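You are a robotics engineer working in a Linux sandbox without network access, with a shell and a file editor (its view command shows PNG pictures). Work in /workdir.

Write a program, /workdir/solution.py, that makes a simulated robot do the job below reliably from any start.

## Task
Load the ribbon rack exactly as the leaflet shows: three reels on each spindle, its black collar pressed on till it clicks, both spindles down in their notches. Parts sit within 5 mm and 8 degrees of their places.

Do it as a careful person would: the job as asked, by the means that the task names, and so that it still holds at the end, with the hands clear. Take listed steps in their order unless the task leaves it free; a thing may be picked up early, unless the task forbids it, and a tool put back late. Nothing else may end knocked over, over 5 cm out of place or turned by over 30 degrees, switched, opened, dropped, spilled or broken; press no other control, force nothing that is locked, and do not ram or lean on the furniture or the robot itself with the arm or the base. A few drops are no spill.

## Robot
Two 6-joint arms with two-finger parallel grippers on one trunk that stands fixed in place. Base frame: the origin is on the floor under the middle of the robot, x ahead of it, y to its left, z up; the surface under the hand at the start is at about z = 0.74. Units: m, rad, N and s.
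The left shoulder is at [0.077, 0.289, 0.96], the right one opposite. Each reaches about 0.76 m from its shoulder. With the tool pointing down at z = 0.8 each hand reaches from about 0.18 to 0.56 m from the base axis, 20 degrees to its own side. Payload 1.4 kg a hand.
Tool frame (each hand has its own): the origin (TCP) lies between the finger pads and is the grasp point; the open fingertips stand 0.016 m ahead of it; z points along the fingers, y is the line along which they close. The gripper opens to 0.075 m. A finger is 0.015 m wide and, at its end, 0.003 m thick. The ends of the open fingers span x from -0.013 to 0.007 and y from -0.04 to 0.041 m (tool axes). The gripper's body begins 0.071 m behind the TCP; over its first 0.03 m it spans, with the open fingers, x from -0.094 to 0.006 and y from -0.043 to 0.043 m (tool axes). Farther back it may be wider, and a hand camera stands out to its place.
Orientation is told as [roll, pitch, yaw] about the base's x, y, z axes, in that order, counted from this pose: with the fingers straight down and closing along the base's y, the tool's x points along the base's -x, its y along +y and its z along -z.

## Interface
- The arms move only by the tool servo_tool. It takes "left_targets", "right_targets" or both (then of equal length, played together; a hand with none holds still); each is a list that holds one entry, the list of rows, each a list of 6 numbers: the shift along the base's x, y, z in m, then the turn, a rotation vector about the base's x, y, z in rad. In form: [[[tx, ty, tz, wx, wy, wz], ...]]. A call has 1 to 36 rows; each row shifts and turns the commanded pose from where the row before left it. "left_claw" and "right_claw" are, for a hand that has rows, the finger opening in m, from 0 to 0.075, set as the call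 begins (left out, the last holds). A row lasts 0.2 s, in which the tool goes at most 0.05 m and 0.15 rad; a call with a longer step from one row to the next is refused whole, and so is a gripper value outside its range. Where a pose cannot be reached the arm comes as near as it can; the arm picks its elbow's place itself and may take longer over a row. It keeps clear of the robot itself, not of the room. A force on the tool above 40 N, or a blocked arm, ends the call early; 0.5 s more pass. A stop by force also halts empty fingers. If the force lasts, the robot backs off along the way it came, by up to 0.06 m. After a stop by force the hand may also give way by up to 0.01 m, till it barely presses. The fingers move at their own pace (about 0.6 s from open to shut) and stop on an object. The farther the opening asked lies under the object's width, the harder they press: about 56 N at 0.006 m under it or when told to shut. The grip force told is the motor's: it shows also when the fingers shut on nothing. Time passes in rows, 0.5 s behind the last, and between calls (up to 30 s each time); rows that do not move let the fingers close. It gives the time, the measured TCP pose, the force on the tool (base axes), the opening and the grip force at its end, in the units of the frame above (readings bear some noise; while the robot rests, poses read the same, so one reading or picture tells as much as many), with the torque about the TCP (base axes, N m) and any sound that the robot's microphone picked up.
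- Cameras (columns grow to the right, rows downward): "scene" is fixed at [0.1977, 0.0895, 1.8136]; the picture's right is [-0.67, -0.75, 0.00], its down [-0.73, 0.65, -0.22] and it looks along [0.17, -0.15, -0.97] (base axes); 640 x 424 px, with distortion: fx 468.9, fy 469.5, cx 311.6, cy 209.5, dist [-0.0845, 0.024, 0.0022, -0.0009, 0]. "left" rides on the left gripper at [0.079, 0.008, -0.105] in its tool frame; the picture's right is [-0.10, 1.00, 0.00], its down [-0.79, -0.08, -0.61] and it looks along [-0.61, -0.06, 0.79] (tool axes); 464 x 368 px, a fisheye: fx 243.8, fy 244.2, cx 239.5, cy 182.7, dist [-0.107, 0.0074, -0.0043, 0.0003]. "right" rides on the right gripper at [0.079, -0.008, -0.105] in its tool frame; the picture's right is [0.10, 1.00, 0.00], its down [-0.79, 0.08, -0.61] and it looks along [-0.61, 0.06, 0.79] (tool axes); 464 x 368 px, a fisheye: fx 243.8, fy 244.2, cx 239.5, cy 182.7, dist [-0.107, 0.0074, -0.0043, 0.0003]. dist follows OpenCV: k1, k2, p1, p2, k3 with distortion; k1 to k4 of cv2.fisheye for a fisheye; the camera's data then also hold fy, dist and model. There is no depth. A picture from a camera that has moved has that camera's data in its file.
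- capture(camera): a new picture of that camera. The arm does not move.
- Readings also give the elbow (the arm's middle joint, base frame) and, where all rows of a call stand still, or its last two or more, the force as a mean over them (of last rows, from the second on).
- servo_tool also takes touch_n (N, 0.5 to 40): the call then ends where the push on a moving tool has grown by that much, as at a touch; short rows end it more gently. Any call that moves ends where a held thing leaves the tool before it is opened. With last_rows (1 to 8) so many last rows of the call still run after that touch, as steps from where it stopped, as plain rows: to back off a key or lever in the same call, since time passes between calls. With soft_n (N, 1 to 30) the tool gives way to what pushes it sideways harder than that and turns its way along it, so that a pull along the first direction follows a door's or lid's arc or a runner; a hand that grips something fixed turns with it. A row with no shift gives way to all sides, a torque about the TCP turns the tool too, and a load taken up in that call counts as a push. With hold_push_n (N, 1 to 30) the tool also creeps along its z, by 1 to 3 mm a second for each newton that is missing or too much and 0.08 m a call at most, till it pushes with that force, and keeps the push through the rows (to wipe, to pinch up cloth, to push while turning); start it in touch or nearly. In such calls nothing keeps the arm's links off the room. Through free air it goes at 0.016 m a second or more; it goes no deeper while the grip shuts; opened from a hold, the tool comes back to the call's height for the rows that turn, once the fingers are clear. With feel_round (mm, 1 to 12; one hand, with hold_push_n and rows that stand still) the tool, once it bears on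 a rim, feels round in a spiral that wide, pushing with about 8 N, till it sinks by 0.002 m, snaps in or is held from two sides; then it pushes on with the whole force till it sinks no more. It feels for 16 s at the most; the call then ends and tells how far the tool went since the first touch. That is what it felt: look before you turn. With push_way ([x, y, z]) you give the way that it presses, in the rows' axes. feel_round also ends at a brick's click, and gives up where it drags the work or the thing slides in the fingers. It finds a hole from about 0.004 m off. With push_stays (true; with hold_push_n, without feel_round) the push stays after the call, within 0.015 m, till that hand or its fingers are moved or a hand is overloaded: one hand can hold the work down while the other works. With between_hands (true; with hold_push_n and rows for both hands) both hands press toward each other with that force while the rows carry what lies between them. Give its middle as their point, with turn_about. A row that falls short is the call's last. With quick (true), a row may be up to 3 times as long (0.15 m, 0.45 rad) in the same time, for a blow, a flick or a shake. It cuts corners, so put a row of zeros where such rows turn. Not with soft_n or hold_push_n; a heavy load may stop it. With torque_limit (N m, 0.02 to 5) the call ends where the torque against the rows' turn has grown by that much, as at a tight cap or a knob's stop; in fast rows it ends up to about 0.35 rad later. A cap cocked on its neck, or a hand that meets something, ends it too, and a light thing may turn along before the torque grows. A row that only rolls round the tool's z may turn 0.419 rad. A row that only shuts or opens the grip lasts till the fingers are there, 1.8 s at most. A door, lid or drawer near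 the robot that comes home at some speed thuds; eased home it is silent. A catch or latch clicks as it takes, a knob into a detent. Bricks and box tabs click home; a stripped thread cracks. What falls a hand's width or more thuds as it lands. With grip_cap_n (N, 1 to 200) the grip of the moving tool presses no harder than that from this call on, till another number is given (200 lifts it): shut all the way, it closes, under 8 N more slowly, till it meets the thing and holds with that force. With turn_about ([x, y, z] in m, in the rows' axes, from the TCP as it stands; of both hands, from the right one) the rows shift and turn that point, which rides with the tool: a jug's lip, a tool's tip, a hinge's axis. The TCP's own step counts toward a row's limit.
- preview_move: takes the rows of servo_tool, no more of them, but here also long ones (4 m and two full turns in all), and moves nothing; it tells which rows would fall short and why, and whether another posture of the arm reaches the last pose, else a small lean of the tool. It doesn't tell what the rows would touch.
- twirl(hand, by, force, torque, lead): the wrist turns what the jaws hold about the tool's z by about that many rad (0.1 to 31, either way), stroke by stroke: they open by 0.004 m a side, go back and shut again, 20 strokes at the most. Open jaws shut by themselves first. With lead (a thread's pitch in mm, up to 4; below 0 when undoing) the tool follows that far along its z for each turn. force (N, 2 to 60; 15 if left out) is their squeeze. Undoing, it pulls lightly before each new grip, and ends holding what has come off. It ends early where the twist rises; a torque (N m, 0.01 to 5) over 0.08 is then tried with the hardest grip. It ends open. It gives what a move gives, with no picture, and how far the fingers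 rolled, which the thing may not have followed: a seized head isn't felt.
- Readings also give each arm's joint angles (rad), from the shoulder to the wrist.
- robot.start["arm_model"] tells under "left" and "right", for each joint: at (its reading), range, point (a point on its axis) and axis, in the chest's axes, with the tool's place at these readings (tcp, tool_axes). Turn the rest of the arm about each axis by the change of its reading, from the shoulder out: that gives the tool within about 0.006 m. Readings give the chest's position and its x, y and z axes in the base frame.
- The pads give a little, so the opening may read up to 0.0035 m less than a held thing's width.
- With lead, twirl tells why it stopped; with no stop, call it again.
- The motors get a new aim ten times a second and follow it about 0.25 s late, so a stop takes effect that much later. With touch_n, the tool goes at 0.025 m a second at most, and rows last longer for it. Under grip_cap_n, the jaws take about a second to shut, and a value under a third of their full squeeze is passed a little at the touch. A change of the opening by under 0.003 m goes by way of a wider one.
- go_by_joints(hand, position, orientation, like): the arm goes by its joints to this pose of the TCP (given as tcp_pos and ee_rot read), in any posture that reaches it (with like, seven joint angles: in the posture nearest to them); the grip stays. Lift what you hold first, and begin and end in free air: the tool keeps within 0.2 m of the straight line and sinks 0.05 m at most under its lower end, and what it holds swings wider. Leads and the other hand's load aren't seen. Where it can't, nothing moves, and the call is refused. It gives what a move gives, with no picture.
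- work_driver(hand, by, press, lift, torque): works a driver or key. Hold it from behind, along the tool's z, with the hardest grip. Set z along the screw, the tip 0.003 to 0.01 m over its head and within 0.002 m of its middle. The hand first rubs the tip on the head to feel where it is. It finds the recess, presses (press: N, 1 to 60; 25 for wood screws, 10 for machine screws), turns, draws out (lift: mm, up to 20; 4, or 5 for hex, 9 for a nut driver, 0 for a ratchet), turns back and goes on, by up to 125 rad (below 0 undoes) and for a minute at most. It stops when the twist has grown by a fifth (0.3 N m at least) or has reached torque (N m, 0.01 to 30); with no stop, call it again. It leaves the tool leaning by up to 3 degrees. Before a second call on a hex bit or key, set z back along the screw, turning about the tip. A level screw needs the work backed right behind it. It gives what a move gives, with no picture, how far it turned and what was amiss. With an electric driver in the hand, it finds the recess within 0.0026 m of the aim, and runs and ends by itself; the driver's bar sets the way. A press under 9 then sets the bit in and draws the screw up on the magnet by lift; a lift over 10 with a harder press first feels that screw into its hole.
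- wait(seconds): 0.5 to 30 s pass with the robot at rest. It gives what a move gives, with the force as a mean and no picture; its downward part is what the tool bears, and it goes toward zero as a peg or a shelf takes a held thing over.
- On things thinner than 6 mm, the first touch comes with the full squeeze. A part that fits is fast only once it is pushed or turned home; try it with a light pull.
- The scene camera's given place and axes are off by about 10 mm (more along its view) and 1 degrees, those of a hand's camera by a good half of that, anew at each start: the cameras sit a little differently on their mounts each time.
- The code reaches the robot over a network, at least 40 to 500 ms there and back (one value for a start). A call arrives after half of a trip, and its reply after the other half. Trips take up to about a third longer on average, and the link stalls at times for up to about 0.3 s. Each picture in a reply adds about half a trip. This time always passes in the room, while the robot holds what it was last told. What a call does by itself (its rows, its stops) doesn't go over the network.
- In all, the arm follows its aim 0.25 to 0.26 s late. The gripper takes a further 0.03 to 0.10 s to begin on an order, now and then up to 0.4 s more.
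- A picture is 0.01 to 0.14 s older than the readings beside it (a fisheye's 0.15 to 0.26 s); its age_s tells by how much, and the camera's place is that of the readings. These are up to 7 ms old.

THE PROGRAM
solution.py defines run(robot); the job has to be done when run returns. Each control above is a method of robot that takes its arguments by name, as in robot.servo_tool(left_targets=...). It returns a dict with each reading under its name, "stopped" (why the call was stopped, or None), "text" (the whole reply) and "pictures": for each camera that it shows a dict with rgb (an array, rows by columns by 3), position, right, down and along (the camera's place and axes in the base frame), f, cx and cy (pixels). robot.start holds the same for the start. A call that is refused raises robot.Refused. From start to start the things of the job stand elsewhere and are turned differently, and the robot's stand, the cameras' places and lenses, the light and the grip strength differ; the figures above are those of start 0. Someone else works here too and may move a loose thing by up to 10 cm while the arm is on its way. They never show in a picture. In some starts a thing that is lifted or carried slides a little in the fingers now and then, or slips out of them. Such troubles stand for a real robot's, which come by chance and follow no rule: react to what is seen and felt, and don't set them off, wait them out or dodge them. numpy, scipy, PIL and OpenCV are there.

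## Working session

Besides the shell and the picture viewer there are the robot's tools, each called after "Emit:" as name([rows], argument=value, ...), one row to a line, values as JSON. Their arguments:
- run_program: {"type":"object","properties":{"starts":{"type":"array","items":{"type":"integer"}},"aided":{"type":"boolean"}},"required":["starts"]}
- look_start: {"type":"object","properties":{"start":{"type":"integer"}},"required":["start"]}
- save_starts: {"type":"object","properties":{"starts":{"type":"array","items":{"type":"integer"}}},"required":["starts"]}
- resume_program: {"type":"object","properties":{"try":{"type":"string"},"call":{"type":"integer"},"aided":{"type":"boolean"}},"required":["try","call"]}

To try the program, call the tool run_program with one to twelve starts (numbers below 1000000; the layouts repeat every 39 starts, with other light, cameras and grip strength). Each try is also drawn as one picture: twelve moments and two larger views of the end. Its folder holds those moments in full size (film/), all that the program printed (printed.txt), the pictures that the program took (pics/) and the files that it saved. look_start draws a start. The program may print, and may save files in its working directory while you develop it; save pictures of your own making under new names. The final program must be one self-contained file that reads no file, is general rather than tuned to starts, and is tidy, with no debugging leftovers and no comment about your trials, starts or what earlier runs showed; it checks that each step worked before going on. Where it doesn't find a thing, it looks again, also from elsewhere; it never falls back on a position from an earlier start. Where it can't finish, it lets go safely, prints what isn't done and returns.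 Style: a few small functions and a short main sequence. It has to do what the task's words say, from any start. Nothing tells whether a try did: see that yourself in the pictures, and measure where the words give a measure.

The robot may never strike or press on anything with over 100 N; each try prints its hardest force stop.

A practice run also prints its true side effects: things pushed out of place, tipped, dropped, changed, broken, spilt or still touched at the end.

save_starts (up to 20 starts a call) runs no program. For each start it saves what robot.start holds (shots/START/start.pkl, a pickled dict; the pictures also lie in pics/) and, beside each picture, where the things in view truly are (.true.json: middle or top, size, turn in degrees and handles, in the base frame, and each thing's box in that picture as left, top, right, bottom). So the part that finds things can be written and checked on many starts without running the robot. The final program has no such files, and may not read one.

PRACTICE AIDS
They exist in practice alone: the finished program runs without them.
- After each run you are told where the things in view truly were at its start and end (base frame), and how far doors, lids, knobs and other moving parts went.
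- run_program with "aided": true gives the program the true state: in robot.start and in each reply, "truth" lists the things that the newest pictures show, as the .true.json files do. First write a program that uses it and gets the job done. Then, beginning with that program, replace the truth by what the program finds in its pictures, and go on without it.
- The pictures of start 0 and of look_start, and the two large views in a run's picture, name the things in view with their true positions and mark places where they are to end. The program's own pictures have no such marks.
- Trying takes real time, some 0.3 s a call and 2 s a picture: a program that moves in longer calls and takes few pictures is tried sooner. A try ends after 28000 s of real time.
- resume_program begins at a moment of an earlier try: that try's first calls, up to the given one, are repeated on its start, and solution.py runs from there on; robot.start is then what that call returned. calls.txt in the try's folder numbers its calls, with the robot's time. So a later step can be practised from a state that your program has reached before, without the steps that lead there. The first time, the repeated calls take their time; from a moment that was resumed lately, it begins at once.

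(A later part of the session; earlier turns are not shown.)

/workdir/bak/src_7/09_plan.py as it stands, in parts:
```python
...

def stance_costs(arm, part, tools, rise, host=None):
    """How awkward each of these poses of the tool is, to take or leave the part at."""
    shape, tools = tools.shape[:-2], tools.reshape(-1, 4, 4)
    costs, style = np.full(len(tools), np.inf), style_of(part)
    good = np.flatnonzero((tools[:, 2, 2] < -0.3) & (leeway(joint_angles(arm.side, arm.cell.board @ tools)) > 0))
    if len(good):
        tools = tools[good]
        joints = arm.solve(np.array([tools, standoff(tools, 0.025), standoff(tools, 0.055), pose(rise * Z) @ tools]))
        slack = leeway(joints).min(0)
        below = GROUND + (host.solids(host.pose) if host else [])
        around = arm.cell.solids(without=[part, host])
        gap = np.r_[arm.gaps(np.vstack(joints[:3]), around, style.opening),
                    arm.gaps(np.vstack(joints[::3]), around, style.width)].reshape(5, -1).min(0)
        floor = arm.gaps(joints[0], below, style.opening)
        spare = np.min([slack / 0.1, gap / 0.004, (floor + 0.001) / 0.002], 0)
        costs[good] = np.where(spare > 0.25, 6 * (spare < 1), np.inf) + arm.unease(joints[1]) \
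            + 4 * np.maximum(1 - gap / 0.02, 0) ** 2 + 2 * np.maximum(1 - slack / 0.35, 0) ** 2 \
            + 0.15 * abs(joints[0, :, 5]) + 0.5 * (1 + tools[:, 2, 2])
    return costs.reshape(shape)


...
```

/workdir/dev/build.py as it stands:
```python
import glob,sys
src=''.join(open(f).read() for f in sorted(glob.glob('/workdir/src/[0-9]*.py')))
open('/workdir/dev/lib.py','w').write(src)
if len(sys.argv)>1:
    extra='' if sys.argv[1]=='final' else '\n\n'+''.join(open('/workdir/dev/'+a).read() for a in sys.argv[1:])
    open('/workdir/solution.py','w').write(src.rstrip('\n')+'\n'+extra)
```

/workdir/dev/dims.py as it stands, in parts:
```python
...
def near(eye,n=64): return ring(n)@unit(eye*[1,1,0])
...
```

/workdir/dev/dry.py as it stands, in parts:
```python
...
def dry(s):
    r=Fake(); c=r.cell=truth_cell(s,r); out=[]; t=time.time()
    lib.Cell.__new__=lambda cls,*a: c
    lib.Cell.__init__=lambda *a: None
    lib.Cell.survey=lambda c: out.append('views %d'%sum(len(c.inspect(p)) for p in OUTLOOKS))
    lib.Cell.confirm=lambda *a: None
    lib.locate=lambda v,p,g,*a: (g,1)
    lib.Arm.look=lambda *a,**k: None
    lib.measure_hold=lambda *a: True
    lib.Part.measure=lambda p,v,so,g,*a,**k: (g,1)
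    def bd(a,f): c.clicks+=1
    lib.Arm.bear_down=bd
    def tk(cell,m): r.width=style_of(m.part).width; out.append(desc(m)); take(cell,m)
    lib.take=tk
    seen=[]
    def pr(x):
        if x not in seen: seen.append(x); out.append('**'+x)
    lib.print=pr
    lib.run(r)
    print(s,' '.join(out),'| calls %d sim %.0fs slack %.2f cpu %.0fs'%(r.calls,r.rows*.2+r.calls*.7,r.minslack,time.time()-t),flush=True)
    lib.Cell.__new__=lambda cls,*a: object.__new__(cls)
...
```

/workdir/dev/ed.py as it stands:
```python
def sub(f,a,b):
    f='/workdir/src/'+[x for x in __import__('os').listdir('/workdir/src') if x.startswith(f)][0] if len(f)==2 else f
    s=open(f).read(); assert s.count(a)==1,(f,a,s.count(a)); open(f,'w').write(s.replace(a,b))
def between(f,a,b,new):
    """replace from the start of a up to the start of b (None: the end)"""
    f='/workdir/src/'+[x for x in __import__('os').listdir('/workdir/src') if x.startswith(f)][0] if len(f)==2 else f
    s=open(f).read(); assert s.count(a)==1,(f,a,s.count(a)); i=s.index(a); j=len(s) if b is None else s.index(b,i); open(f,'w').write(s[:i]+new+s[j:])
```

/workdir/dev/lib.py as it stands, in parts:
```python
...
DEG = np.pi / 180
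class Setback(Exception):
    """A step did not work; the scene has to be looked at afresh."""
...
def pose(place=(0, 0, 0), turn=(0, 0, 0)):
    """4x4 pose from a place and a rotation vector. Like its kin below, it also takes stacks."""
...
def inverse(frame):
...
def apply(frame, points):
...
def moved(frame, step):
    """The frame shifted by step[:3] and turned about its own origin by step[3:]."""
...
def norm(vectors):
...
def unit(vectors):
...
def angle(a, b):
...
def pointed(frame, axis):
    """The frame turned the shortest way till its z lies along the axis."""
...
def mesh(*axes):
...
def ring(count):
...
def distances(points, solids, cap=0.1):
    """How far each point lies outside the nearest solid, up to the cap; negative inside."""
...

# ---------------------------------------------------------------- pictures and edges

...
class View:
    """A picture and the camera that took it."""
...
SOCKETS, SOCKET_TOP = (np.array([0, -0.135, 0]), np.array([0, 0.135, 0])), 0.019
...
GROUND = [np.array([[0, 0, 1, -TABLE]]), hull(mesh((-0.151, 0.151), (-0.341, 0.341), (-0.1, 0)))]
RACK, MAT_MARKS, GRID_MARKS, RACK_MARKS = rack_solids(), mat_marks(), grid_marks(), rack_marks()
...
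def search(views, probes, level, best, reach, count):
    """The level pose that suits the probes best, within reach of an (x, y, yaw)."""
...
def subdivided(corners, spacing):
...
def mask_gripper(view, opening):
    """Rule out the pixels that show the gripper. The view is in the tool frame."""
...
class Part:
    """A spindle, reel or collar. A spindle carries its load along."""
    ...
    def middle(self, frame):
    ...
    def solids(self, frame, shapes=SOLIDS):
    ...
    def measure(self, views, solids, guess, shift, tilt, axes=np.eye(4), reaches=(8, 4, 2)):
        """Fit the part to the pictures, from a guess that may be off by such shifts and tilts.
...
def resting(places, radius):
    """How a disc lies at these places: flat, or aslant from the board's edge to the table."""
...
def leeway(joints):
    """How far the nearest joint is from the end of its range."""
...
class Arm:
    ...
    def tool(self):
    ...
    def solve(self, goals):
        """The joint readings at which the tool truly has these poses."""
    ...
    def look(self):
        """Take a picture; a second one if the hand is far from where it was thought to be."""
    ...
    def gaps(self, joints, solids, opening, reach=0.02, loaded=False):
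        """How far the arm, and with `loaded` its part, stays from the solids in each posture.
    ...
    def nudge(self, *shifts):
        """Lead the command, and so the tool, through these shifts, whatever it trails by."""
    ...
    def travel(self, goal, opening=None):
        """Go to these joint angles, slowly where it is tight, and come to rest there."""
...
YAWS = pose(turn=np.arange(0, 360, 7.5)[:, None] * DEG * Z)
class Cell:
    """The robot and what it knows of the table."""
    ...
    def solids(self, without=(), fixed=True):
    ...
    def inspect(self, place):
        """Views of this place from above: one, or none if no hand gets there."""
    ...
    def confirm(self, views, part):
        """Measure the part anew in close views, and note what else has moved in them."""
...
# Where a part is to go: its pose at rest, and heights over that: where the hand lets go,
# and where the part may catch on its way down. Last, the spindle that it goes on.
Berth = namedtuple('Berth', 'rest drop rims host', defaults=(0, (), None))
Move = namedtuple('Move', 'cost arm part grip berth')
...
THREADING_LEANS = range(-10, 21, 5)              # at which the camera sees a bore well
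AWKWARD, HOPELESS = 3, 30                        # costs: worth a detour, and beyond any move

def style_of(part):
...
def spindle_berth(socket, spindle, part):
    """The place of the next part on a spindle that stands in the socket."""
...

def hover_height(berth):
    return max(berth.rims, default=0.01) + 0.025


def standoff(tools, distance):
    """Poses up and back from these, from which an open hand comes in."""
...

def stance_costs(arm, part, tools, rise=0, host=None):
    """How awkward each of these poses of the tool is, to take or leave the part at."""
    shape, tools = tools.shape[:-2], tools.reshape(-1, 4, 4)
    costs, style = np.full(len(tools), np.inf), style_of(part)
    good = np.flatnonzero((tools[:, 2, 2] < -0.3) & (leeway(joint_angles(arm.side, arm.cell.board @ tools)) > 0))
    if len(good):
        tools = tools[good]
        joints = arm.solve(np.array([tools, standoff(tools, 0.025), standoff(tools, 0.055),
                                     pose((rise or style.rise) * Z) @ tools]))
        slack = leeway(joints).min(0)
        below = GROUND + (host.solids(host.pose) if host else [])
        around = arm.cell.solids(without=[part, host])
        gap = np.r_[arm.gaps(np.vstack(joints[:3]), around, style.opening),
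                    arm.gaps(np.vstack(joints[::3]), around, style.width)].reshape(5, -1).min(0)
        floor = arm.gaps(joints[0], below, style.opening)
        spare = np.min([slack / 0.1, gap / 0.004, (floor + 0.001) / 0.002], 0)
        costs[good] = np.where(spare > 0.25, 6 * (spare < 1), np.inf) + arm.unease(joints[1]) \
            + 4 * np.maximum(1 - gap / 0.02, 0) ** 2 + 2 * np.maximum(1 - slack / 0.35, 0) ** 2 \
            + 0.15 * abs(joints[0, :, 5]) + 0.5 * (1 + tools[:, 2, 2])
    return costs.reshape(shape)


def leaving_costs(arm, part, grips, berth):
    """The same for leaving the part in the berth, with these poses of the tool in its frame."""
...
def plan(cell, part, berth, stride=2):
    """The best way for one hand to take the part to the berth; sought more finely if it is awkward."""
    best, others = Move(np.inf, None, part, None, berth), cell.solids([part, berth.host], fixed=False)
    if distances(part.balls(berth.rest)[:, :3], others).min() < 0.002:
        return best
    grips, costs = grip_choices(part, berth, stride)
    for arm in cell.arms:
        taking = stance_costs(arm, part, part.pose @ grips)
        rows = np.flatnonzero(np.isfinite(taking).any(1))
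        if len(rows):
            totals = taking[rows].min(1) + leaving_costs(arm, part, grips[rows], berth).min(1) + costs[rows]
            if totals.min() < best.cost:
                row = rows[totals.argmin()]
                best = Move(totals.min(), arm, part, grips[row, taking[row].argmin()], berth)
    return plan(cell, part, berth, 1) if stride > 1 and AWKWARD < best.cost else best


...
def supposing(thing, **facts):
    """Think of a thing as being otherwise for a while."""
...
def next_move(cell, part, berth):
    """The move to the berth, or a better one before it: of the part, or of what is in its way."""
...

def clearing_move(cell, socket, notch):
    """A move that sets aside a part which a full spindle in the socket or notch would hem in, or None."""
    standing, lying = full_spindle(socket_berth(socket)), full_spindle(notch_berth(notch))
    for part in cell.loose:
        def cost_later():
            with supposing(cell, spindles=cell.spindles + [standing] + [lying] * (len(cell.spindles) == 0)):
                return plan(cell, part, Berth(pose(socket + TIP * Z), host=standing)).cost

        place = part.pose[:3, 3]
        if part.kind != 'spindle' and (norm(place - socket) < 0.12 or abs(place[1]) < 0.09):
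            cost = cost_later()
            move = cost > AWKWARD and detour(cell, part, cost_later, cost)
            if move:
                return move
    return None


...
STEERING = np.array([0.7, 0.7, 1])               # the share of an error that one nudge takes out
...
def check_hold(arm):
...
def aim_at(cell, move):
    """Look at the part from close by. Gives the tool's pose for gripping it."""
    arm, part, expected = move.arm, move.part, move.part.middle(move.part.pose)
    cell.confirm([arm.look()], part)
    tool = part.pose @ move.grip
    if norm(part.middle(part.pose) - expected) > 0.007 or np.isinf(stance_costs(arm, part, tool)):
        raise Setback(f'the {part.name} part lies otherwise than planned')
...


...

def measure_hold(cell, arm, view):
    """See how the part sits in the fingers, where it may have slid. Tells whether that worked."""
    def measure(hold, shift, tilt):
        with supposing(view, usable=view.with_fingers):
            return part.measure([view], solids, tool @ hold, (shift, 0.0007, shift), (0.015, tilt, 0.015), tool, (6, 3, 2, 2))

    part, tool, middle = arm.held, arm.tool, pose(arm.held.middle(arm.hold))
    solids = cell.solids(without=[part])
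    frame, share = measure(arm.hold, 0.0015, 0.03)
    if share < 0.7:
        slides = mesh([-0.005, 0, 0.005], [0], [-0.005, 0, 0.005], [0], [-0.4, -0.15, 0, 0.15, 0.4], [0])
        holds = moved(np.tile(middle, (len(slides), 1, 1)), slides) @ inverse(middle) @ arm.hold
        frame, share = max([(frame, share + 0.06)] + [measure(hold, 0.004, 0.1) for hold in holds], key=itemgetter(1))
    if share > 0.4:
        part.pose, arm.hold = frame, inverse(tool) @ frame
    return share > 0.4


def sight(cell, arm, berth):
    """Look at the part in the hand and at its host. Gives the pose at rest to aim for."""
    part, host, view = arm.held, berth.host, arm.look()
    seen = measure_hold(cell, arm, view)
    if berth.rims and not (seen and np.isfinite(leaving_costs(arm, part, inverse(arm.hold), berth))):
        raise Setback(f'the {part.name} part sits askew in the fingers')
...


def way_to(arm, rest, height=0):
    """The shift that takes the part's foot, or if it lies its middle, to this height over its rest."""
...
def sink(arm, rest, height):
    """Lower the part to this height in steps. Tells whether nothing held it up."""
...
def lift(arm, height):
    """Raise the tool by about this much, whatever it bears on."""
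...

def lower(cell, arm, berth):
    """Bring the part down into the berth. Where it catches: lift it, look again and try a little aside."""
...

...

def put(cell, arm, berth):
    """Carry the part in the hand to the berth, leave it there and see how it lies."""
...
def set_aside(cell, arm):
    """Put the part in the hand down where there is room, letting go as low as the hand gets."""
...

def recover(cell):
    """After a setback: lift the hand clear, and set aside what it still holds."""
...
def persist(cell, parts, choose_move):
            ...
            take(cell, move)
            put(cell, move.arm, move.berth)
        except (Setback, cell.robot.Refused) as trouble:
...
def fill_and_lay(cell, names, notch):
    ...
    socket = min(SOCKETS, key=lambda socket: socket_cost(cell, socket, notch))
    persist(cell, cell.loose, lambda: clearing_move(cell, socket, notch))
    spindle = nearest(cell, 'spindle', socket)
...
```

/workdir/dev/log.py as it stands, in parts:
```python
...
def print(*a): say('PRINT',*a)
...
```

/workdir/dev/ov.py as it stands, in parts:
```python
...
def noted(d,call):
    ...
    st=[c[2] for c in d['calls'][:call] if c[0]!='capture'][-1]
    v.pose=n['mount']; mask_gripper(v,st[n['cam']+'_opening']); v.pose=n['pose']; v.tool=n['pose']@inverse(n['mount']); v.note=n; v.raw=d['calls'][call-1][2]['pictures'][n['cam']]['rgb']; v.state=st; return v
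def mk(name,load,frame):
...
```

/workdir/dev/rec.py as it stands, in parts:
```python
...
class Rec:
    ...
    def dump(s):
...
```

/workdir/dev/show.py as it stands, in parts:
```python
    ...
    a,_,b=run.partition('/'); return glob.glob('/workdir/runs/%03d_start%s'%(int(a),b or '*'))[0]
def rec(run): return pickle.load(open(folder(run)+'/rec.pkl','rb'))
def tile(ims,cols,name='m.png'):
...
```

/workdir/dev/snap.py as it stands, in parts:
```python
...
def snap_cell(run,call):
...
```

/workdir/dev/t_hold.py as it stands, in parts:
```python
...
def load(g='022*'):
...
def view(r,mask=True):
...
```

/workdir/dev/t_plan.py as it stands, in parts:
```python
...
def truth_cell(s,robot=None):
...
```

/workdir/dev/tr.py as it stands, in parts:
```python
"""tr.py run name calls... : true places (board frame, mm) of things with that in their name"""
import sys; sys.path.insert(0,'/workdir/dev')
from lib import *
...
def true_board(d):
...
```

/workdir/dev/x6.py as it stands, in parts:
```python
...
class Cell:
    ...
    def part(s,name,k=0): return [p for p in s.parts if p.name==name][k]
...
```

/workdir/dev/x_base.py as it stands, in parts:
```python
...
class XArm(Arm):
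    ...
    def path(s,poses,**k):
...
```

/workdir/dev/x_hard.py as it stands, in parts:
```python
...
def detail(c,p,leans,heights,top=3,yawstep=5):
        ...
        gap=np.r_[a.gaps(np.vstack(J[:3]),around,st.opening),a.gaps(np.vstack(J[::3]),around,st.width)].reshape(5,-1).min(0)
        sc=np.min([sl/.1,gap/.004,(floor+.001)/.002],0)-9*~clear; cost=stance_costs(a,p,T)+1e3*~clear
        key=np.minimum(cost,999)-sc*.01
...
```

```bash
cd /workdir && awk '$1>=200 && $1<=251' runs/026_start116/log.txt | grep "TAKE\|hold\|RIM\|PUT\|held\|loc " | cut -c1-170; python3 dev/ov.py 26/116 3 120 253 261 269 -253 -261 -269
```

```text
 202   322s   RIM spindle right 73 True calls 5
 207   326s     loc spindle 4 0.57 [57.3 59. ] at [-20.   64.1  54.9] moved [ 0.3  1.6 -0.6] axis [  0.3 -57.3   0. ]
 207   326s     loc spindle 4 0.57 [57.3 59. ] at [-20.   64.1  54.9] moved [ 0.3  1.6 -0.6] axis [  0.3 -57.3   0. ]
 207   326s TAKE spindle by left cost 5.7 lean 120 from [ 40.5 124.6  17.5] to [-105.6  289.8   18.4]
 210   366s     loc spindle 0 0.70 [70.5 72.5] at [ 41.1 124.1  17.1] moved [ 0.7 -0.1  0.3] axis [ 55.7 -11.9  -6. ]
 212   368s     loc spindle 0 0.78 [78.2 79.5] at [ 41.2 124.   17.8] moved [ 0.1 -0.1  0.3] axis [ 55.7 -11.9  -6.3]
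 217   374s   held, opening 6.8 force 48
 217   374s PUT spindle [-105.6  289.8   18.4]
 219   380s     hold spindle True 0.50 best 0.50 [-0.7 -0.1  0.3  0.3  2.   0.6] foot [-104.6  289.    57.6]
 226   390s     loc spindle 0 0.72 [71.5 70.9] at [-108.   289.9   18.8] moved [-2.   0.1 -0.1] axis [  0.4 -56.9  -7.1]
 226   390s     loc spindle 0 0.72 [71.5 70.9] at [-108.   289.9   18.8] moved [-2.   0.1 -0.1] axis [  0.4 -56.9  -7.1]
 226   390s TAKE spindle by right cost 2.1 lean -60 from [-108.   289.9   18.8] to [   0.  -135.     1.5]
 229   402s     loc spindle 0 0.83 [83.2 88.1] at [-107.8  291.5   19. ] moved [ 0.1  1.7 -0.7] axis [  0.3 -56.7  -8. ]
 231   403s     loc spindle 0 0.86 [86.3 85.8] at [-107.9  293.1   19.1] moved [-0.1  1.7 -0.4] axis [  0.3 -56.7  -8.4]
 234   409s   held, opening 8.9 force 35
 234   409s PUT spindle [   0.  -135.     1.5]
 237   419s     hold spindle True 0.54 best 0.54 [-1.2  0.1 -0.3  0.1 -0.4  0.1] foot [  -0.5 -138.7   47.5]
 241   425s   RIM spindle right 19 True calls 2
 245   429s     hold spindle True 0.49 best 0.57 [-3.5  0.8  1.5 -0.1 23.8 -0.9] foot [   4.2 -109.2   29.9]
 248   435s   RIM spindle right 19 True calls 1
```

View /workdir/view/m.png

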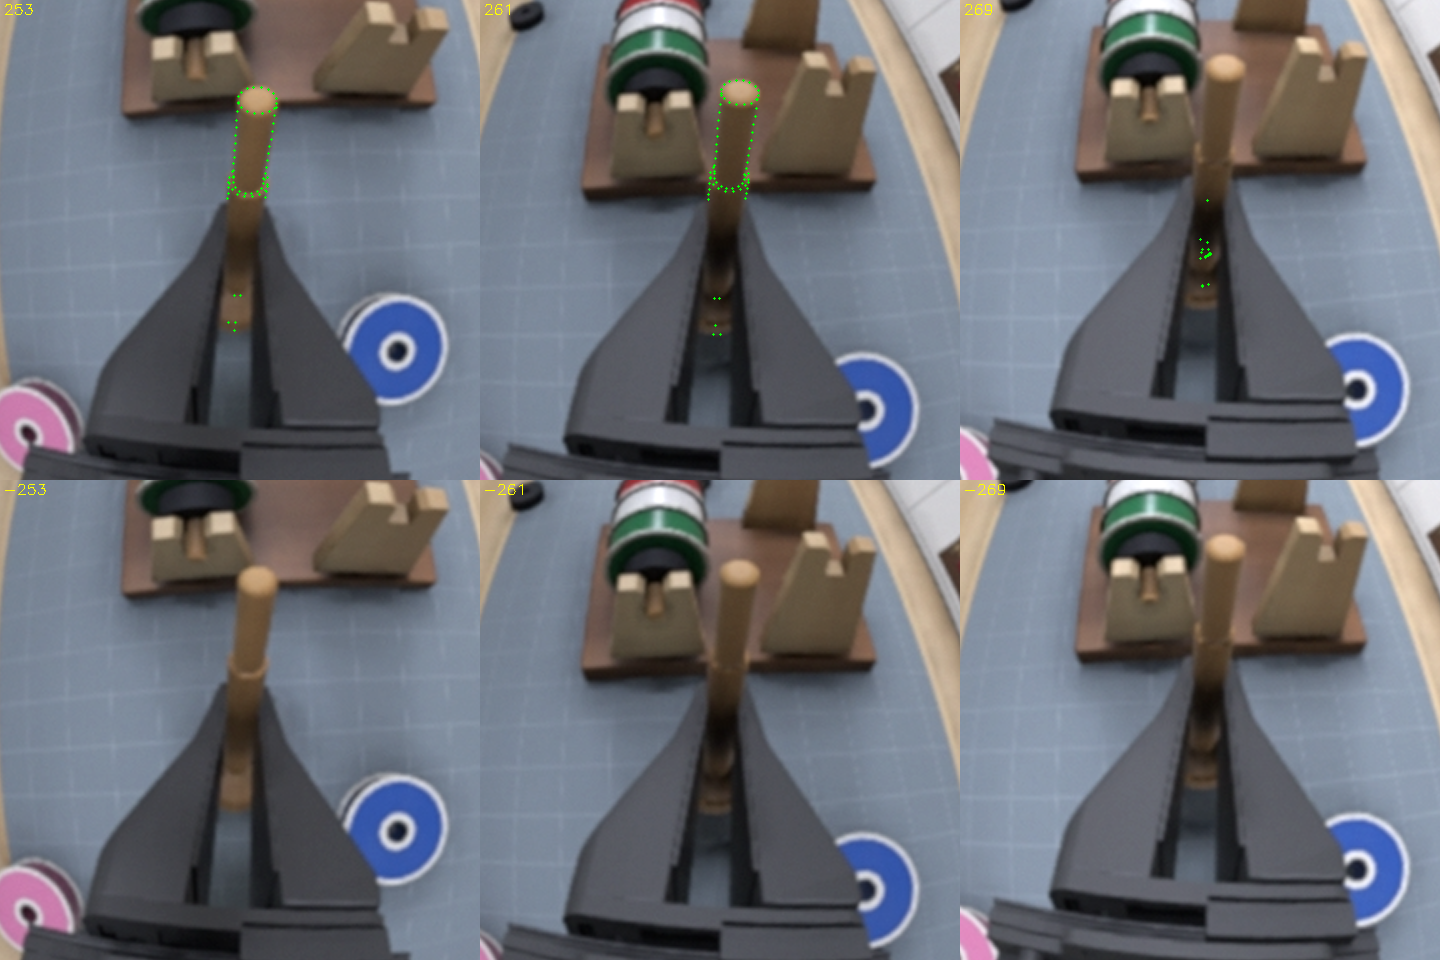

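```bash
cd /workdir && awk '$1>=236 && $1<=244' runs/026_start116/log.txt | grep -v "  look" | cut -c1-150; python3 dev/tr.py 26/116 spindle 236 240 241 242 243 244 | cut -c1-50; cat > dev/t_sp.py <<'EOF'
"""in-hand fit of bare spindles: first look of each put; error of the foot and axis against truth"""
import sys,glob,re; sys.path.insert(0,'/workdir/dev')
from lib import *
from show import rec
from ov import noted,mk
from tr import true_board
import pickle
np.set_printoptions(precision=1,suppress=True,linewidth=200)
out=[]
for p in sorted(glob.glob('/workdir/runs/02[456]*')):
    L=open(p+'/log.txt').read().splitlines(); d=None; lean=None; first=False
    for i,l in enumerate(L):
        if 'TAKE' in l: lean=int(re.search(r'lean (-?\d+)',l)[1]); first=True; take=l; bare='spindle' in l and '62.5' not in l
        if 'hold spindle' in l and bare:
            d=d or pickle.load(open(p+'/rec.pkl','rb')); c=int(l.split()[0]); v=noted(d,c); part=mk(*v.note['parts'][-1])
            if part.load: continue
            step=np.array([float(x) for x in re.search(r'\[(.*?)\]',l)[1].split()])/np.repeat([1e3,1/DEG],3)
            m=pose(part.height/2*Z); h=inverse(v.tool)@part.pose@m; prior=v.tool@moved(h,-step)@inverse(m)
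            B=true_board(d); T=[(apply(B,np.array(t['centre'])),t.get('tilt')) for t in d['calls'][c-2][2].get('truth',[]) if 'spindle' in t['name']]
            if not T: continue
            ctr,tilt=min(T,key=lambda t:norm(t[0]-part.middle(part.pose)))
            out.append(dict(run=p[14:],call=c,lean=lean,first=first,raw=d['calls'][c-1][2]['pictures'][v.note['cam']],pose=v.pose,mount=v.note['mount'],opening=v.state[v.note['cam']+'_opening'],prior=prior,got=part.pose,ctr=ctr,tilt=tilt)); first=False
pickle.dump(out,open('/tmp/sp.pkl','wb')); print(len(out))
EOF
python3 dev/t_sp.py
```

```text
 236   419s      travel r [  -0.4 -138.5   44.4] lag [ 1.   2.5 -0.4] F [-0.4 -0.5  2.2] 
 237   419s     hold spindle True 0.54 best 0.54 [-1.2  0.1 -0.3  0.1 -0.4  0.1] foot [  -0.5 -138.7   47.5]
 238   422s      glide r [   1.1 -139.1   38.4] lag [-0.3  2.5 -1. ] F [-0.1 -0.6  0.9] 
 239   424s      nudge r [ -0.8   2.9 -15.4] [  -0.1 -136.1   23.3] lag [ 0.1  2.4 -1.1] F [-0.2 -0.5  0.1] 
 239   424s   rim at [   0. -135.   19.]
 240   424s      nudge r [ 0.1  0.8 -1.3] [  -0.  -135.3   21.1] lag [ 0.   2.4 -0.3] F [-5.9  1.4  4.3] 
 241   425s      nudge r [  0.    0.2 -12.1] [   0.5 -132.4   15.5] lag [-0.5  1.3 -6.5] F [-1.3 -0.2  3.1] 
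 241   425s   RIM spindle right 19 True calls 2
 242   426s      nudge r [ -0.4  -1.8 -14. ] [   1.  -129.3   14.6] lag [ -2.1   1.  -19.3] F [-7.9  1.1  9.3] 
 243   428s      nudge r [ 0.   0.  35.3] [  -1.3 -133.6   28.3] lag [-0.1  2.2  1.8] F [ 0.7 -1.1 -1.5] 
 244   429s      nudge r [0. 0. 0.] [  -1.1 -133.6   28.1] lag [-0.2  2.1  2. ] F [ 0.3  0.3 -1.2] 
236 spindle [  -1. -139.  115.] t1 y36.0; spindle 
240 spindle [  -1. -135.   88.] t1 y36.0; spindle 
241 spindle [  -1. -134.   83.] t2 y36.0; spindle 
242 spindle [   0. -135.   83.] t4 y35.0; spindle 
243 spindle [  -1. -136.   95.] t1 y36.0; spindle 
244 spindle [  -1. -136.   95.] t1 y36.0; spindle 
126
```

```bash
cd /workdir && cat > dev/t_sp2.py <<'EOF'
import sys,pickle; sys.path.insert(0,'/workdir/dev')
from lib import *
np.set_printoptions(precision=1,suppress=True,linewidth=200)
S=pickle.load(open('/tmp/sp.pkl','rb')); part=Part('spindle'); R=[]
for s in S:
    if not s['first']: continue
    v=View(s['raw']); v.pose=s['mount']; mask_gripper(v,s['opening']); v.pose=s['pose']; tool=v.pose@inverse(s['mount'])
    def me(masked,shift=.0015,tilt=.03,reaches=(6,3,2,2)):
        with supposing(v,usable=v.usable if masked else v.with_fingers):
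            return part.measure([v],RACK,s['prior'],(shift,.0007,shift),(.015,tilt,.015),tool,reaches)
    a,sa=me(0); b,sb=me(1)
    e=lambda f:np.r_[(part.middle(f)-s['ctr'])*1e3,angle(f[:3,2],Z)/DEG-s['tilt']]
    R.append((s['lean'],e(s['prior']),e(a),e(b),sa,sb))
    if s['lean']!=10 or norm(e(a)[:3])>2.5: print(s['run'],s['call'],'lean',s['lean'],'prior',e(s['prior']),'un',e(a),'%.2f'%sa,'masked',e(b),'%.2f'%sb)
r=[x for x in R if x[0]==10]
print(len(r),[np.sqrt(np.mean([x[k]**2 for x in r],0)) for k in (1,2,3)],[np.percentile([x[k] for x in r],[0,10,50])*100 for k in (4,5)])
EOF
python3 dev/t_sp2.py
```

```text
024_start83 30 lean 130 prior [-0.5 -1.8 -1.5  0.4] un [-0.5  1.3 -1.2  1.6] 0.48 masked [-0.7 -1.2 -0.5  1.9] 0.10
024_start83 47 lean -50 prior [ 0.1 -0.2 -0.8  0.5] un [ 0.2 -0.3 -1.4  0.4] 0.58 masked [ 0.2 -0.3 -1.5  0.5] 0.85
024_start83 177 lean 20 prior [ 0.9 -1.4 -0.5  0.5] un [ 1.3 -2.1 -0.6  1.6] 0.72 masked [ 0.9 -1.4 -0.1  1. ] 0.70
024_start86 168 lean 20 prior [-0.6  0.7 -0.3 -0.4] un [-0.3 -0.  -0.6 -0. ] 0.72 masked [-0.7  0.7 -0.1 -0.5] 0.80
024_start87 43 lean 30 prior [-0.5 -0.6 -1.3 -0.5] un [-0.8 -0.6 -0.2  0.1] 0.60 masked [-0.8 -0.8 -0.6  0.7] 0.71
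024_start87 213 lean 40 prior [-2.4  2.7 -0.2 -0.7] un [-1.3  1.7  0.2 -0.4] 0.73 masked [-1.5  1.7 -0.3  0.6] 0.86
024_start88 185 lean 20 prior [-0.4  0.1 -1.3 -0.2] un [-0.5  0.4 -1.1 -0. ] 0.72 masked [-0.9  1.2 -0.3 -0.3] 0.76
024_start89 31 lean 20 prior [-0.2 -0.8 -0.5  0. ] un [ 0.  -1.2 -0.6  0.9] 0.71 masked [-0.6 -0.1 -0.  -0.1] 0.71
024_start93 174 lean 20 prior [-0.3 -0.5 -0.3 -0. ] un [-0.7 -0.  -0.2 -0.4] 0.73 masked [-1.2  0.5  0.3 -0.1] 0.80
024_start94 199 lean 30 prior [-0.2  0.3 -0.9 -0.9] un [ 0.5 -0.2 -0.3  0.8] 0.68 masked [-0.3  0.3  0.2 -0.1] 0.71
024_start94 227 lean 20 prior [ 0.8  0.2 -2.4 -0.3] un [ 1.4  0.6 -1.5 -0.6] 0.58 masked [ 0.3 -0.1 -0.5 -0.4] 0.67
025_start100 44 lean 20 prior [ 0.7 -0.1 -0.1  0.4] un [ 2.5 -0.9 -1.5  0.5] 0.58 masked [ 0.4  0.1 -0.3  0.5] 0.62
025_start100 236 lean 20 prior [-0.6  0.3 -0.8 -0.4] un [-0.7  0.1 -0.8 -0.3] 0.57 masked [-0.9  0.  -1.  -0.3] 0.64
025_start101 197 lean 30 prior [-0.9 -0.9  0.3  0.3] un [ 0.1 -0.4 -0.3  0.5] 0.65 masked [-0.4 -0.7  0.9  1. ] 0.66
025_start103 245 lean 0 prior [-0.1  0.6 -1.7 -0.4] un [ 0.3  1.  -1.7 -0.5] 0.73 masked [-0.5  0.7 -0.7 -0.8] 0.72
025_start105 29 lean 30 prior [-0.6  0.3 -0.5 -0.3] un [ 0.7 -1.8 -0.7  0.5] 0.61 masked [-0.6  0.8  0.1 -0.2] 0.67
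025_start105 280 lean 20 prior [-0.2 -0.4 -0.7  0.4] un [ 0.2 -0.  -0.9  0.2] 0.67 masked [-0.1 -0.4 -0.6  0.5] 0.72
025_start106 170 lean 20 prior [-0.1 -0.5 -1.7 -0.4] un [ 0.2  0.1 -1.1 -0.1] 0.60 masked [-1.2 -0.6 -0.2  0.6] 0.67
025_start95 202 lean 20 prior [-0.3  0.4 -1.2  0.2] un [-0.4  0.6 -1.1  0. ] 0.74 masked [-0.9  1.1 -0.9  0.5] 0.78
025_start98 29 lean 30 prior [ 0.3 -0.3 -0.5 -0.5] un [ 3.  -0.9 -1.5 -0.1] 0.64 masked [ 0.8 -0.2 -0.7 -0. ] 0.73
025_start98 218 lean 30 prior [ 0.3 -0.2 -1.5  0.5] un [-0.  -0.6 -0.9  1.1] 0.64 masked [-0.5 -0.8 -0.6  1.5] 0.73
025_start99 27 lean 30 prior [-0.2 -0.  -1.2  0.1] un [-0.2 -0.  -0.1  1.3] 0.72 masked [-0.8 -0.5  0.2  1.9] 0.76
025_start99 224 lean 30 prior [ 0.4 -0.2 -0.2 -0.1] un [ 0.5 -0.4 -0.6 -0.8] 0.74 masked [-0.3  0.3 -0.3  0.1] 0.82
026_start107 64 lean 20 prior [ 0.1  0.2 -1.3  0.4] un [-0.   0.6 -1.   0.6] 0.59 masked [-0.4  0.4 -0.7  0.9] 0.68
026_start107 198 lean 20 prior [-0.1  0.8 -0.4 -0.2] un [ 0.5 -0.3 -0.9  0.4] 0.74 masked [-0.3  0.8 -0.1 -0.3] 0.75
026_start109 27 lean 0 prior [ 0.1 -0.3 -1.2  0.4] un [ 0.9 -0.3 -1.7  0.7] 0.73 masked [ 0.7 -0.5 -1.3  0.5] 0.74
026_start109 180 lean 30 prior [ 0.6  0.7 -1.3  0. ] un [-0.6  0.3 -0.5  0.4] 0.73 masked [-0.7  0.3 -1.3  1.4] 0.79
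026_start111 51 lean 20 prior [ 1.7  0.6 -1.6 -0.9] un [ 1.8  0.9 -2.  -1. ] 0.67 masked [ 0.6  0.6 -1.5 -0. ] 0.73
026_start111 212 lean 20 prior [-0.8 -0.3 -0.9  0.6] un [ 0.4  0.2 -1.7  0.6] 0.58 masked [-0.7 -0.1 -1.4  0.8] 0.60
026_start112 194 lean 30 prior [-0.  -0.5 -0.8 -0.2] un [ 0.2 -0.9 -0.6  0.8] 0.64 masked [-0.1 -0.  -0.   0.5] 0.73
026_start113 26 lean 20 prior [-0.2 -0.4 -0.9 -0.8] un [ 0.4 -0.  -1.6 -0.6] 0.62 masked [-0.1 -0.2 -1.2 -0.6] 0.61
026_start113 168 lean 30 prior [ 0.9  0.4 -0.4  0.6] un [-0.   0.3 -0.6  1.3] 0.65 masked [-0.3  0.1 -0.6  1.8] 0.72
026_start114 48 lean 30 prior [-0.4  0.4 -1.   0.1] un [ 0.   0.3 -0.2  0.6] 0.71 masked [-0.7  1.2  0.2 -0.3] 0.68
026_start114 234 lean 30 prior [-0.6 -0.1 -0.6 -0.1] un [ 0.7 -1.  -0.8  0.5] 0.72 masked [-0.5 -0.1 -0.3 -0.1] 0.79
026_start115 227 lean -110 prior [-0.3 -3.8 -7.3 11. ] un [-0.3 -4.8 -7.5  8.4] 0.37 masked [-0.1 -4.6 -7.3  8.4] 0.42
026_start115 248 lean -50 prior [-0.1  0.9 -3.2 -0.4] un [ 1.   1.  -3.5 -0.5] 0.51 masked [ 0.2  0.2 -3.1 -0. ] 0.69
026_start116 27 lean 30 prior [ 0.1 -0.5 -1.3  0.4] un [ 0.  -0.2 -0.4  0.7] 0.64 masked [-0.1 -0.4 -0.3  0.7] 0.70
026_start116 219 lean 120 prior [-0.   1.1  0.1 -1.5] un [-0.1  0.4  0.1  0.5] 0.50 masked [0.  0.7 0.4 0.5] 0.07
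026_start116 237 lean -60 prior [ 0.5  1.8 -3.1 -0.8] un [ 0.5  0.9 -4.  -0.5] 0.54 masked [ 0.4  1.1 -3.5 -0.9] 0.64
026_start116 312 lean -110 prior [ 4.  -0.6 -7.4  4.3] un [ 2.9 -0.8 -3.5  4.8] 0.57 masked [ 3.  -0.8 -3.7  8.9] 0.67
026_start116 337 lean -80 prior [-0.4  1.1 -5.1 11.6] un [-1.2  0.7 -4.3  7.7] 0.37 masked [-1.   1.  -4.2  7.8] 0.45
026_start116 366 lean 65 prior [ 7.3 -1.8 -1.2 -3. ] un [ 6.7 -1.5 -1.1 -3.3] 0.54 masked [ 6.6 -1.4 -1.1 -3.2] 0.44
026_start117 44 lean 30 prior [-0.6 -0.9 -0.8  0.3] un [-0.1 -0.4 -1.2  0.7] 0.65 masked [-0.5 -0.7 -1.3  1.5] 0.77
026_start117 274 lean 0 prior [ 0.1 -0.  -1.  -0.8] un [ 0.4  0.3 -0.3 -0.2] 0.76 masked [ 0.   0.3  0.2 -0.5] 0.84
026_start118 62 lean 20 prior [ 0.1  0.1 -1.5 -0.6] un [ 0.9  0.4 -1.7 -0.5] 0.61 masked [ 0.2  0.1 -1.2 -0.8] 0.68
026_start118 228 lean 30 prior [-0.2 -0.3 -0.9 -0.5] un [-0.6 -0.5 -0.7 -0.3] 0.61 masked [-1.2 -0.8 -0.4 -0.7] 0.75
30 [array([0.5, 0.5, 1. , 0.4]), array([0.7, 0.6, 1.1, 0.8]), array([0.5, 0.4, 0.5, 0.7])] [array([56.2, 63.3, 67.6]), array([64.1, 64.6, 72.1])]
```

```bash
cd /workdir && grep "TAKE green\|TAKE yellow" runs/026_start11[02]/log.txt | cut -c1-170; cat > /tmp/a.py <<'EOF'
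import sys,time; sys.path.insert(0,'/workdir/dev')
from snap import *
from ov import noted,mk
for run,call,name in (('26/112',90,'green'),('26/112',248,'yellow'),('26/110',257,'yellow'),('26/110',115,'green')):
    c=snap_cell(run,call); d=rec(run); v=noted(d,call); p=[x for x in v.note['parts'] if x[0]==name][-1]; g=[x for x in c.loose if x.name==name][0]; a=[a for a in c.arms if a.name==v.note['cam']][0]
    host=[s for s in c.spindles if s.pose[2,2]>.9][0]; b=spindle_berth(SOCKETS[0],host,g); hold=inverse(v.tool)@p[2]
    rest=pose(b.rest[:3,3]-p[2][:3,3])@pointed(p[2],Z); T=(pose(b.drop*Z)@rest@inverse(hold))[None]; st=style_of(g)
    J=a.solve(np.array([T,standoff(T,.025),standoff(T,.055),pose(hover_height(b)*Z)@T]))
    print(run,'slack',leeway(J).ravel(),'J',J[3,0],'gap',a.gaps(np.vstack(J[:3]),c.solids(without=[g,host]),st.opening)*1e3,'floor',a.gaps(J[0],GROUND+host.solids(host.pose),st.opening)*1e3,'host',host.pose[:3,3]*1e3,host.pose[:3,2]*57,'grip',inverse(hold)[:3,3]*1e3)
EOF
python3 /tmp/a.py
```

```text
runs/026_start110/log.txt:  93   173s TAKE green by left cost 1.4 lean 20 from [ 66.7 277.1   0.4] to [   0.  -135.    74.9]
runs/026_start110/log.txt: 127   230s TAKE green by right cost 0.9 lean 10 from [-98.9 176.   -0.8] to [   0.  -135.    74.9]
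runs/026_start110/log.txt: 247   445s TAKE yellow by left cost 1.1 lean 20 from [143.4 196.4   0.5] to [   0.  -135.    52.9]
runs/026_start110/log.txt: 269   488s TAKE yellow by right cost 0.6 lean 20 from [-97.4 177.2  -0.5] to [   0.  -135.    52.9]
runs/026_start112/log.txt:  81   142s TAKE green by left cost 1.3 lean 20 from [  8.8 244.2  -0. ] to [   0.  -135.    74.9]
runs/026_start112/log.txt: 100   172s TAKE green by right cost 1.4 lean 10 from [-112.8  -30.4   -0.6] to [   0.  -135.    74.9]
runs/026_start112/log.txt: 238   422s TAKE yellow by left cost 1.1 lean 20 from [102.6 149.3   0. ] to [   0.  -135.    52.9]
runs/026_start112/log.txt: 258   456s TAKE yellow by right cost 1.7 lean 10 from [-112.7  -28.6   -0.8] to [   0.  -135.    52.9]
26/112 slack [ 0.45  0.41  0.34 -0.02] J [0.87 1.06 0.43 1.38 1.57 0.07] gap [20. 20. 20.] floor [10.04] host [   0.61 -135.3     0.35] [ 0.17  0.34 57.  ] grip [-3.26 -1.97 18.8 ]
26/112 slack [0.52 0.5  0.45 0.02] J [ 0.87  1.04  0.47  1.36  1.53 -0.06] gap [20. 20. 20.] floor [9.91] host [   0.14 -134.83    0.29] [-0.02 -0.28 57.  ] grip [-5.63  1.49 19.07]
26/110 slack [ 0.52  0.5   0.44 -0.05] J [ 1.04  1.07  0.4   1.3   1.57 -0.01] gap [20. 20. 20.] floor [9.71] host [  -0.5  -134.88    0.21] [ 0.26  0.2  57.  ] grip [-5.94  1.71 18.58]
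26/110 slack [ 0.46  0.42  0.34 -0.01] J [ 1.03  1.05  0.44  1.29  1.56 -0.01] gap [20. 20. 20.] floor [10.55] host [   0.59 -135.27    0.11] [ 0.01  0.1  57.  ] grip [-6.28  1.87 18.95]
```

```bash
cd /workdir && python3 - <<'EOF'
import sys; sys.path.insert(0,'dev')
from ed import *
sub('09','def stance_costs(arm, part, tools, rise=0, host=None):','def stance_costs(arm, part, tools, rise, host=None):')
sub('09','standoff(tools, 0.055),\n                                     pose((rise or style.rise) * Z) @ tools]))','standoff(tools, 0.055), pose(rise * Z) @ tools]))')
sub('09','taking = stance_costs(arm, part, part.pose @ grips)','taking = stance_costs(arm, part, part.pose @ grips, style_of(part).rise)')
sub('10','stance_costs(arm, part, tool)','stance_costs(arm, part, tool, 0)')
sub('10','''    if berth.rims and not (seen and np.isfinite(leaving_costs(arm, part, inverse(arm.hold), berth))):''','''    tool = pose(berth.drop * Z) @ berth.rest @ inverse(arm.hold)
    if berth.rims and not (seen and np.isfinite(stance_costs(arm, part, tool, 0, host))):''')
between('10','def measure_hold(','def sight(','''def measure_hold(cell, arm, view):
    """See how the part sits in the fingers, where it may have slid. Tells whether that worked."""
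    def measure(hold, shift, tilt):
        with supposing(view, usable=view.with_fingers if part.footing or part.load else view.usable):
            return part.measure([view], solids, tool @ hold, (shift, 0.0007, shift), (0.015, tilt, 0.015), tool, (6, 3, 2, 2))

    part, tool, middle = arm.held, arm.tool, pose(arm.held.middle(arm.hold))
    solids = cell.solids(without=[part])
    frame, share = measure(arm.hold, 0.0015, 0.03)
    if share < (0.6 if part.kind == 'spindle' else 0.7):
        fits = [(share, frame, share)]
        for slide in mesh([-0.005, 0, 0.005], [0], [-0.005, 0, 0.005], [0], [-0.4, -0.15, 0, 0.15, 0.4], [0]):
            frame, share = measure(moved(middle, slide) @ inverse(middle) @ arm.hold, 0.004, 0.1)
            fits.append((share - 0.05 - 0.3 * angle(frame[:3, 2], fits[0][1][:3, 2]), frame, share))
        _, frame, share = max(fits, key=itemgetter(0))
    if share > 0.4:
        part.pose, arm.hold = frame, inverse(tool) @ frame
    return share > 0.4


''')
sub('dev/x_hard.py','stance_costs(a,p,T)','stance_costs(a,p,T,st.rise)')
EOF
python3 dev/build.py log.py; cat dev/x_18.py | head -30; python3 dev/map.py "[18]"; python3 - <<'EOF'
import sys; sys.path.insert(0,'/workdir/dev')
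from t_plan import *
c=truth_cell(18); print(c.board[:3,3]*1e3,np.arctan2(c.board[1,0],c.board[0,0])/DEG)
for p in c.loose: print(p.name,p.pose[:3,3]*1e3,[round(norm((p.middle(p.pose)-a.shoulder)[:2])*1e3) for a in c.arms])
EOF
```

```text
from t_plan import *
np.set_printoptions(precision=3)
c=truth_cell(18); print([a.shoulder for a in c.arms], c.board)
for p in c.loose: print(p.name,p.pose[:3,3],[round(norm((p.pose[:3,3]-a.shoulder)[:2]),3) for a in c.arms])
a=c.arms[1]
for lean in range(30,95,10):
  for flip in (0,1):
    out=[]
    for z in (.013,.03,.06):
        d=np.arange(.5,.85,.002); T=pose(np.c_[.06+d,-.3+0*d,.749+z+0*d])@pose(turn=-lean*DEG*Y)@DOWN@pose(turn=flip*np.pi/2*Z)@pose(-np.array([-.001,0,.015]))
        J=joint_angles(-1,T); ok=leeway(J)>.02; out.append(d[ok].max() if ok.any() else 0)
    b=gripper_balls(.075); P=apply(T[0],b[:,:3]); print(lean,flip,np.array(out),'lowest under pad %.0f'%(((P[:,2]-b[:,3]).min()-.749-z)*1e3),J[ok][-1] if ok.any() else '')
[499.  53. 749.] 45.00000000000001
spindle [-68. 182.   0.] [310, 507]
red [ 107. -231.    0.] [756, 728]
white [ 79. 131.   0.] [414, 642]
green [-95. 257.   0.] [231, 505]
spindle [-161. -157.   -9.] [643, 454]
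blue [ -17. -272.    0.] [766, 637]
yellow [-126.  117.    0.] [368, 438]
pink [  67. -349.   -2.] [861, 751]
collar [ -46. -100.    0.] [592, 539]
collar [-140. -291.    0.] [776, 548]
```

View /workdir/view/m.png

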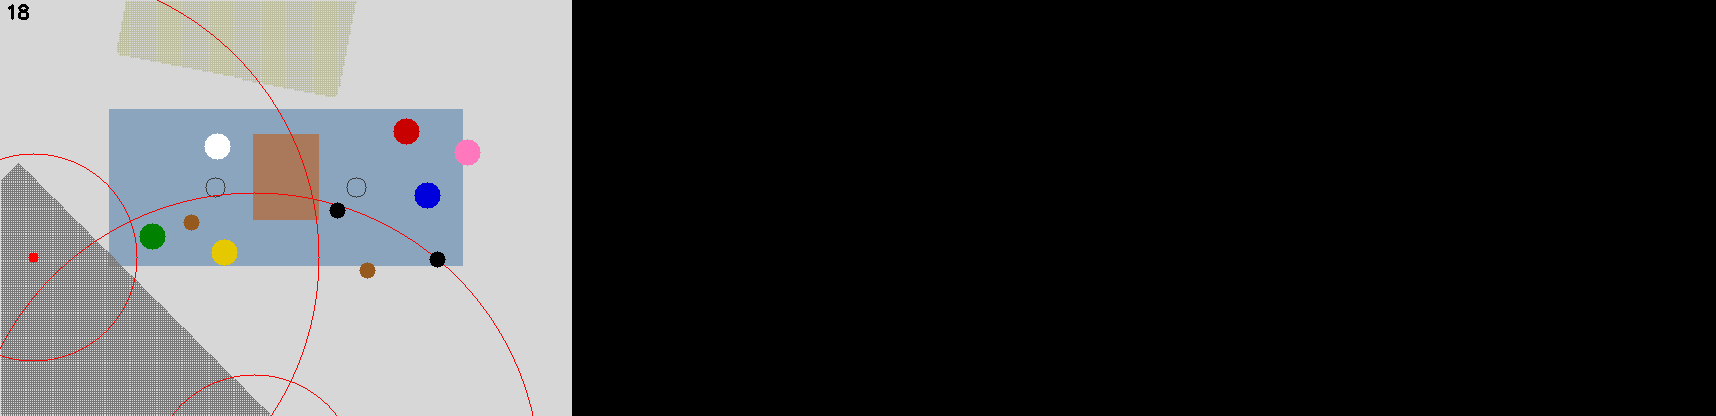

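```bash
cd /workdir && python3 - <<'EOF'
import sys; sys.path.insert(0,'dev')
from ed import *
sub('09','''# and where the part may catch on its way down. Last, the spindle that it goes on.
Berth = namedtuple('Berth', 'rest drop rims host', defaults=(0, (), None))''','''# and where the part may catch on its way down. Then the spindle that it goes on; or, for a
# spindle that serves as a hook, the part that it is to tow and the shift that this needs.
Berth = namedtuple('Berth', 'rest drop rims host towed pull', defaults=(0, (), None, None, None))''')
sub('09','AWKWARD, HOPELESS','REACH = 0.67                                     # from a shoulder, to grip what lies on the table\nAWKWARD, HOPELESS')
sub('09','def hover_height(berth):','''def hook_berth(cell, part):
    """If the part is out of reach: the place of a spindle, aslant with its pin over the part's bore."""
    place = part.pose[:3, 3] * [1, 1, 0]
    inward = min((arm.shoulder - place for arm in cell.arms), key=norm)
    if norm(inward) < REACH:
        return None
    pulls = ring(36)[:, None] * np.arange(0.01, 0.125, 0.01)[:, None]
    room = np.minimum.accumulate(distances(place + pulls + 0.01 * Z, cell.solids(without=[part])), 1)
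    costs = norm(inward - pulls) + 4 * np.maximum(part.footing + 0.015 - room, 0) + 0.3 * norm(pulls)
    rest = pose(apply(part.pose, (part.height + 0.006) * Z), np.cross(Z, unit(inward)) * 35 * DEG)
    return Berth(rest, towed=part, pull=pulls.reshape(-1, 3)[costs.argmin()])


def hover_height(berth):''')
between('10','def put(cell','    lower(cell, arm, berth)','''def hover(arm, berth):
    """Carry the part in the hand over the berth. Gives the berth, turned as suits the arm."""
    costs = leaving_costs(arm, arm.held, YAWS @ inverse(arm.hold), berth)
    if not np.isfinite(costs.min()):
        raise Setback(f'the {arm.held.name} part cannot be left there as it is held')
    berth = berth._replace(rest=berth.rest @ YAWS[costs.argmin()])
    arm.held.guesses.insert(0, berth.rest)
    arm.travel(arm.solve(pose(hover_height(berth) * Z) @ berth.rest @ inverse(arm.hold)))
    check_hold(arm)
    return berth


def put(cell, arm, berth):
    """Carry the part in the hand to the berth, leave it there and see how it lies."""
    part, berth = arm.held, hover(arm, berth)
''')
sub('10','def recover(cell):','''def tow(cell, arm, berth):
    """Hook a part by its bore with the pin of the spindle in the hand, and draw it near."""
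    berth, part = hover(arm, berth), berth.towed
    for height in (0.02, 0.008):
        view = arm.look()
        measure_hold(cell, arm, view)
        frame, share = part.measure([view], cell.solids(without=[part]), part.pose, 0.006, 0.04)
        if share < 0.3:
            part.pose, part.guesses = None, [part.pose]
            raise Setback(f'the {part.name} part is not where it was')
        hook = pose(apply(frame, part.height * Z) - 0.003 * unit(berth.pull) - berth.rest[:3, 3]) @ berth.rest
        sink(arm, hook, height)
    for shift in [np.zeros(3)] * 2 + list(subdivided(np.array([np.zeros(3), berth.pull]), 0.015)):
        arm.nudge(way_to(arm, pose(shift) @ hook, -0.005) * STEERING)
    lift(arm, 0.04)
    part.pose = resting(part.pose[:3, 3] + berth.pull, part.footing)
    set_aside(cell, arm)
    cell.confirm(cell.inspect(part.pose[:3, 3]) or [view], part)


def recover(cell):''')
sub('10','            put(cell, move.arm, move.berth)','            (tow if move.berth.towed else put)(cell, move.arm, move.berth)')
sub('09','def clearing_move(','''def towing_move(cell):
    """A move toward hooking a part that is out of reach, or None if there is no such part."""
    spindles = [part for part in cell.loose if part.kind == 'spindle']
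    for part in cell.loose:
        berth = part not in spindles and hook_berth(cell, part)
        if berth:
            return next_move(cell, min(spindles, key=lambda spindle: plan(cell, spindle, berth).cost), berth)
    return None


def clearing_move(''')
sub('10','lambda: clearing_move(cell, socket, notch))','lambda: towing_move(cell) or clearing_move(cell, socket, notch))')
sub('dev/dry.py',"    lib.Part.measure=","    lib.Cell.recognise=lambda c,v,p: p.guesses[0]\n    lib.Part.measure=")
EOF
python3 dev/build.py log.py; time python3 dev/dry.py "[18]"
```

```text
18 views 8 spi:r0.6/30 spi:r0.7/30 red:r13.8/50 red:l0.1/10 whi:l0.6/10 gre:l0.2/10 col:r4.5/40 col:l0.1/10 spi:r2.7/70 spi:r2.1/30 blu:r3.3/40 blu:l0.1/10 yel:l0.0/10 pin:r5.2/50 pin:l0.0/10 col:r2.1/20 col:l0.0/10 spi:l3.3/60 spi:l1.3/110 | calls 318 sim 602s slack 0.05 cpu 74s
real	1m14.465s
user	1m45.187s
sys	0m1.165s
```

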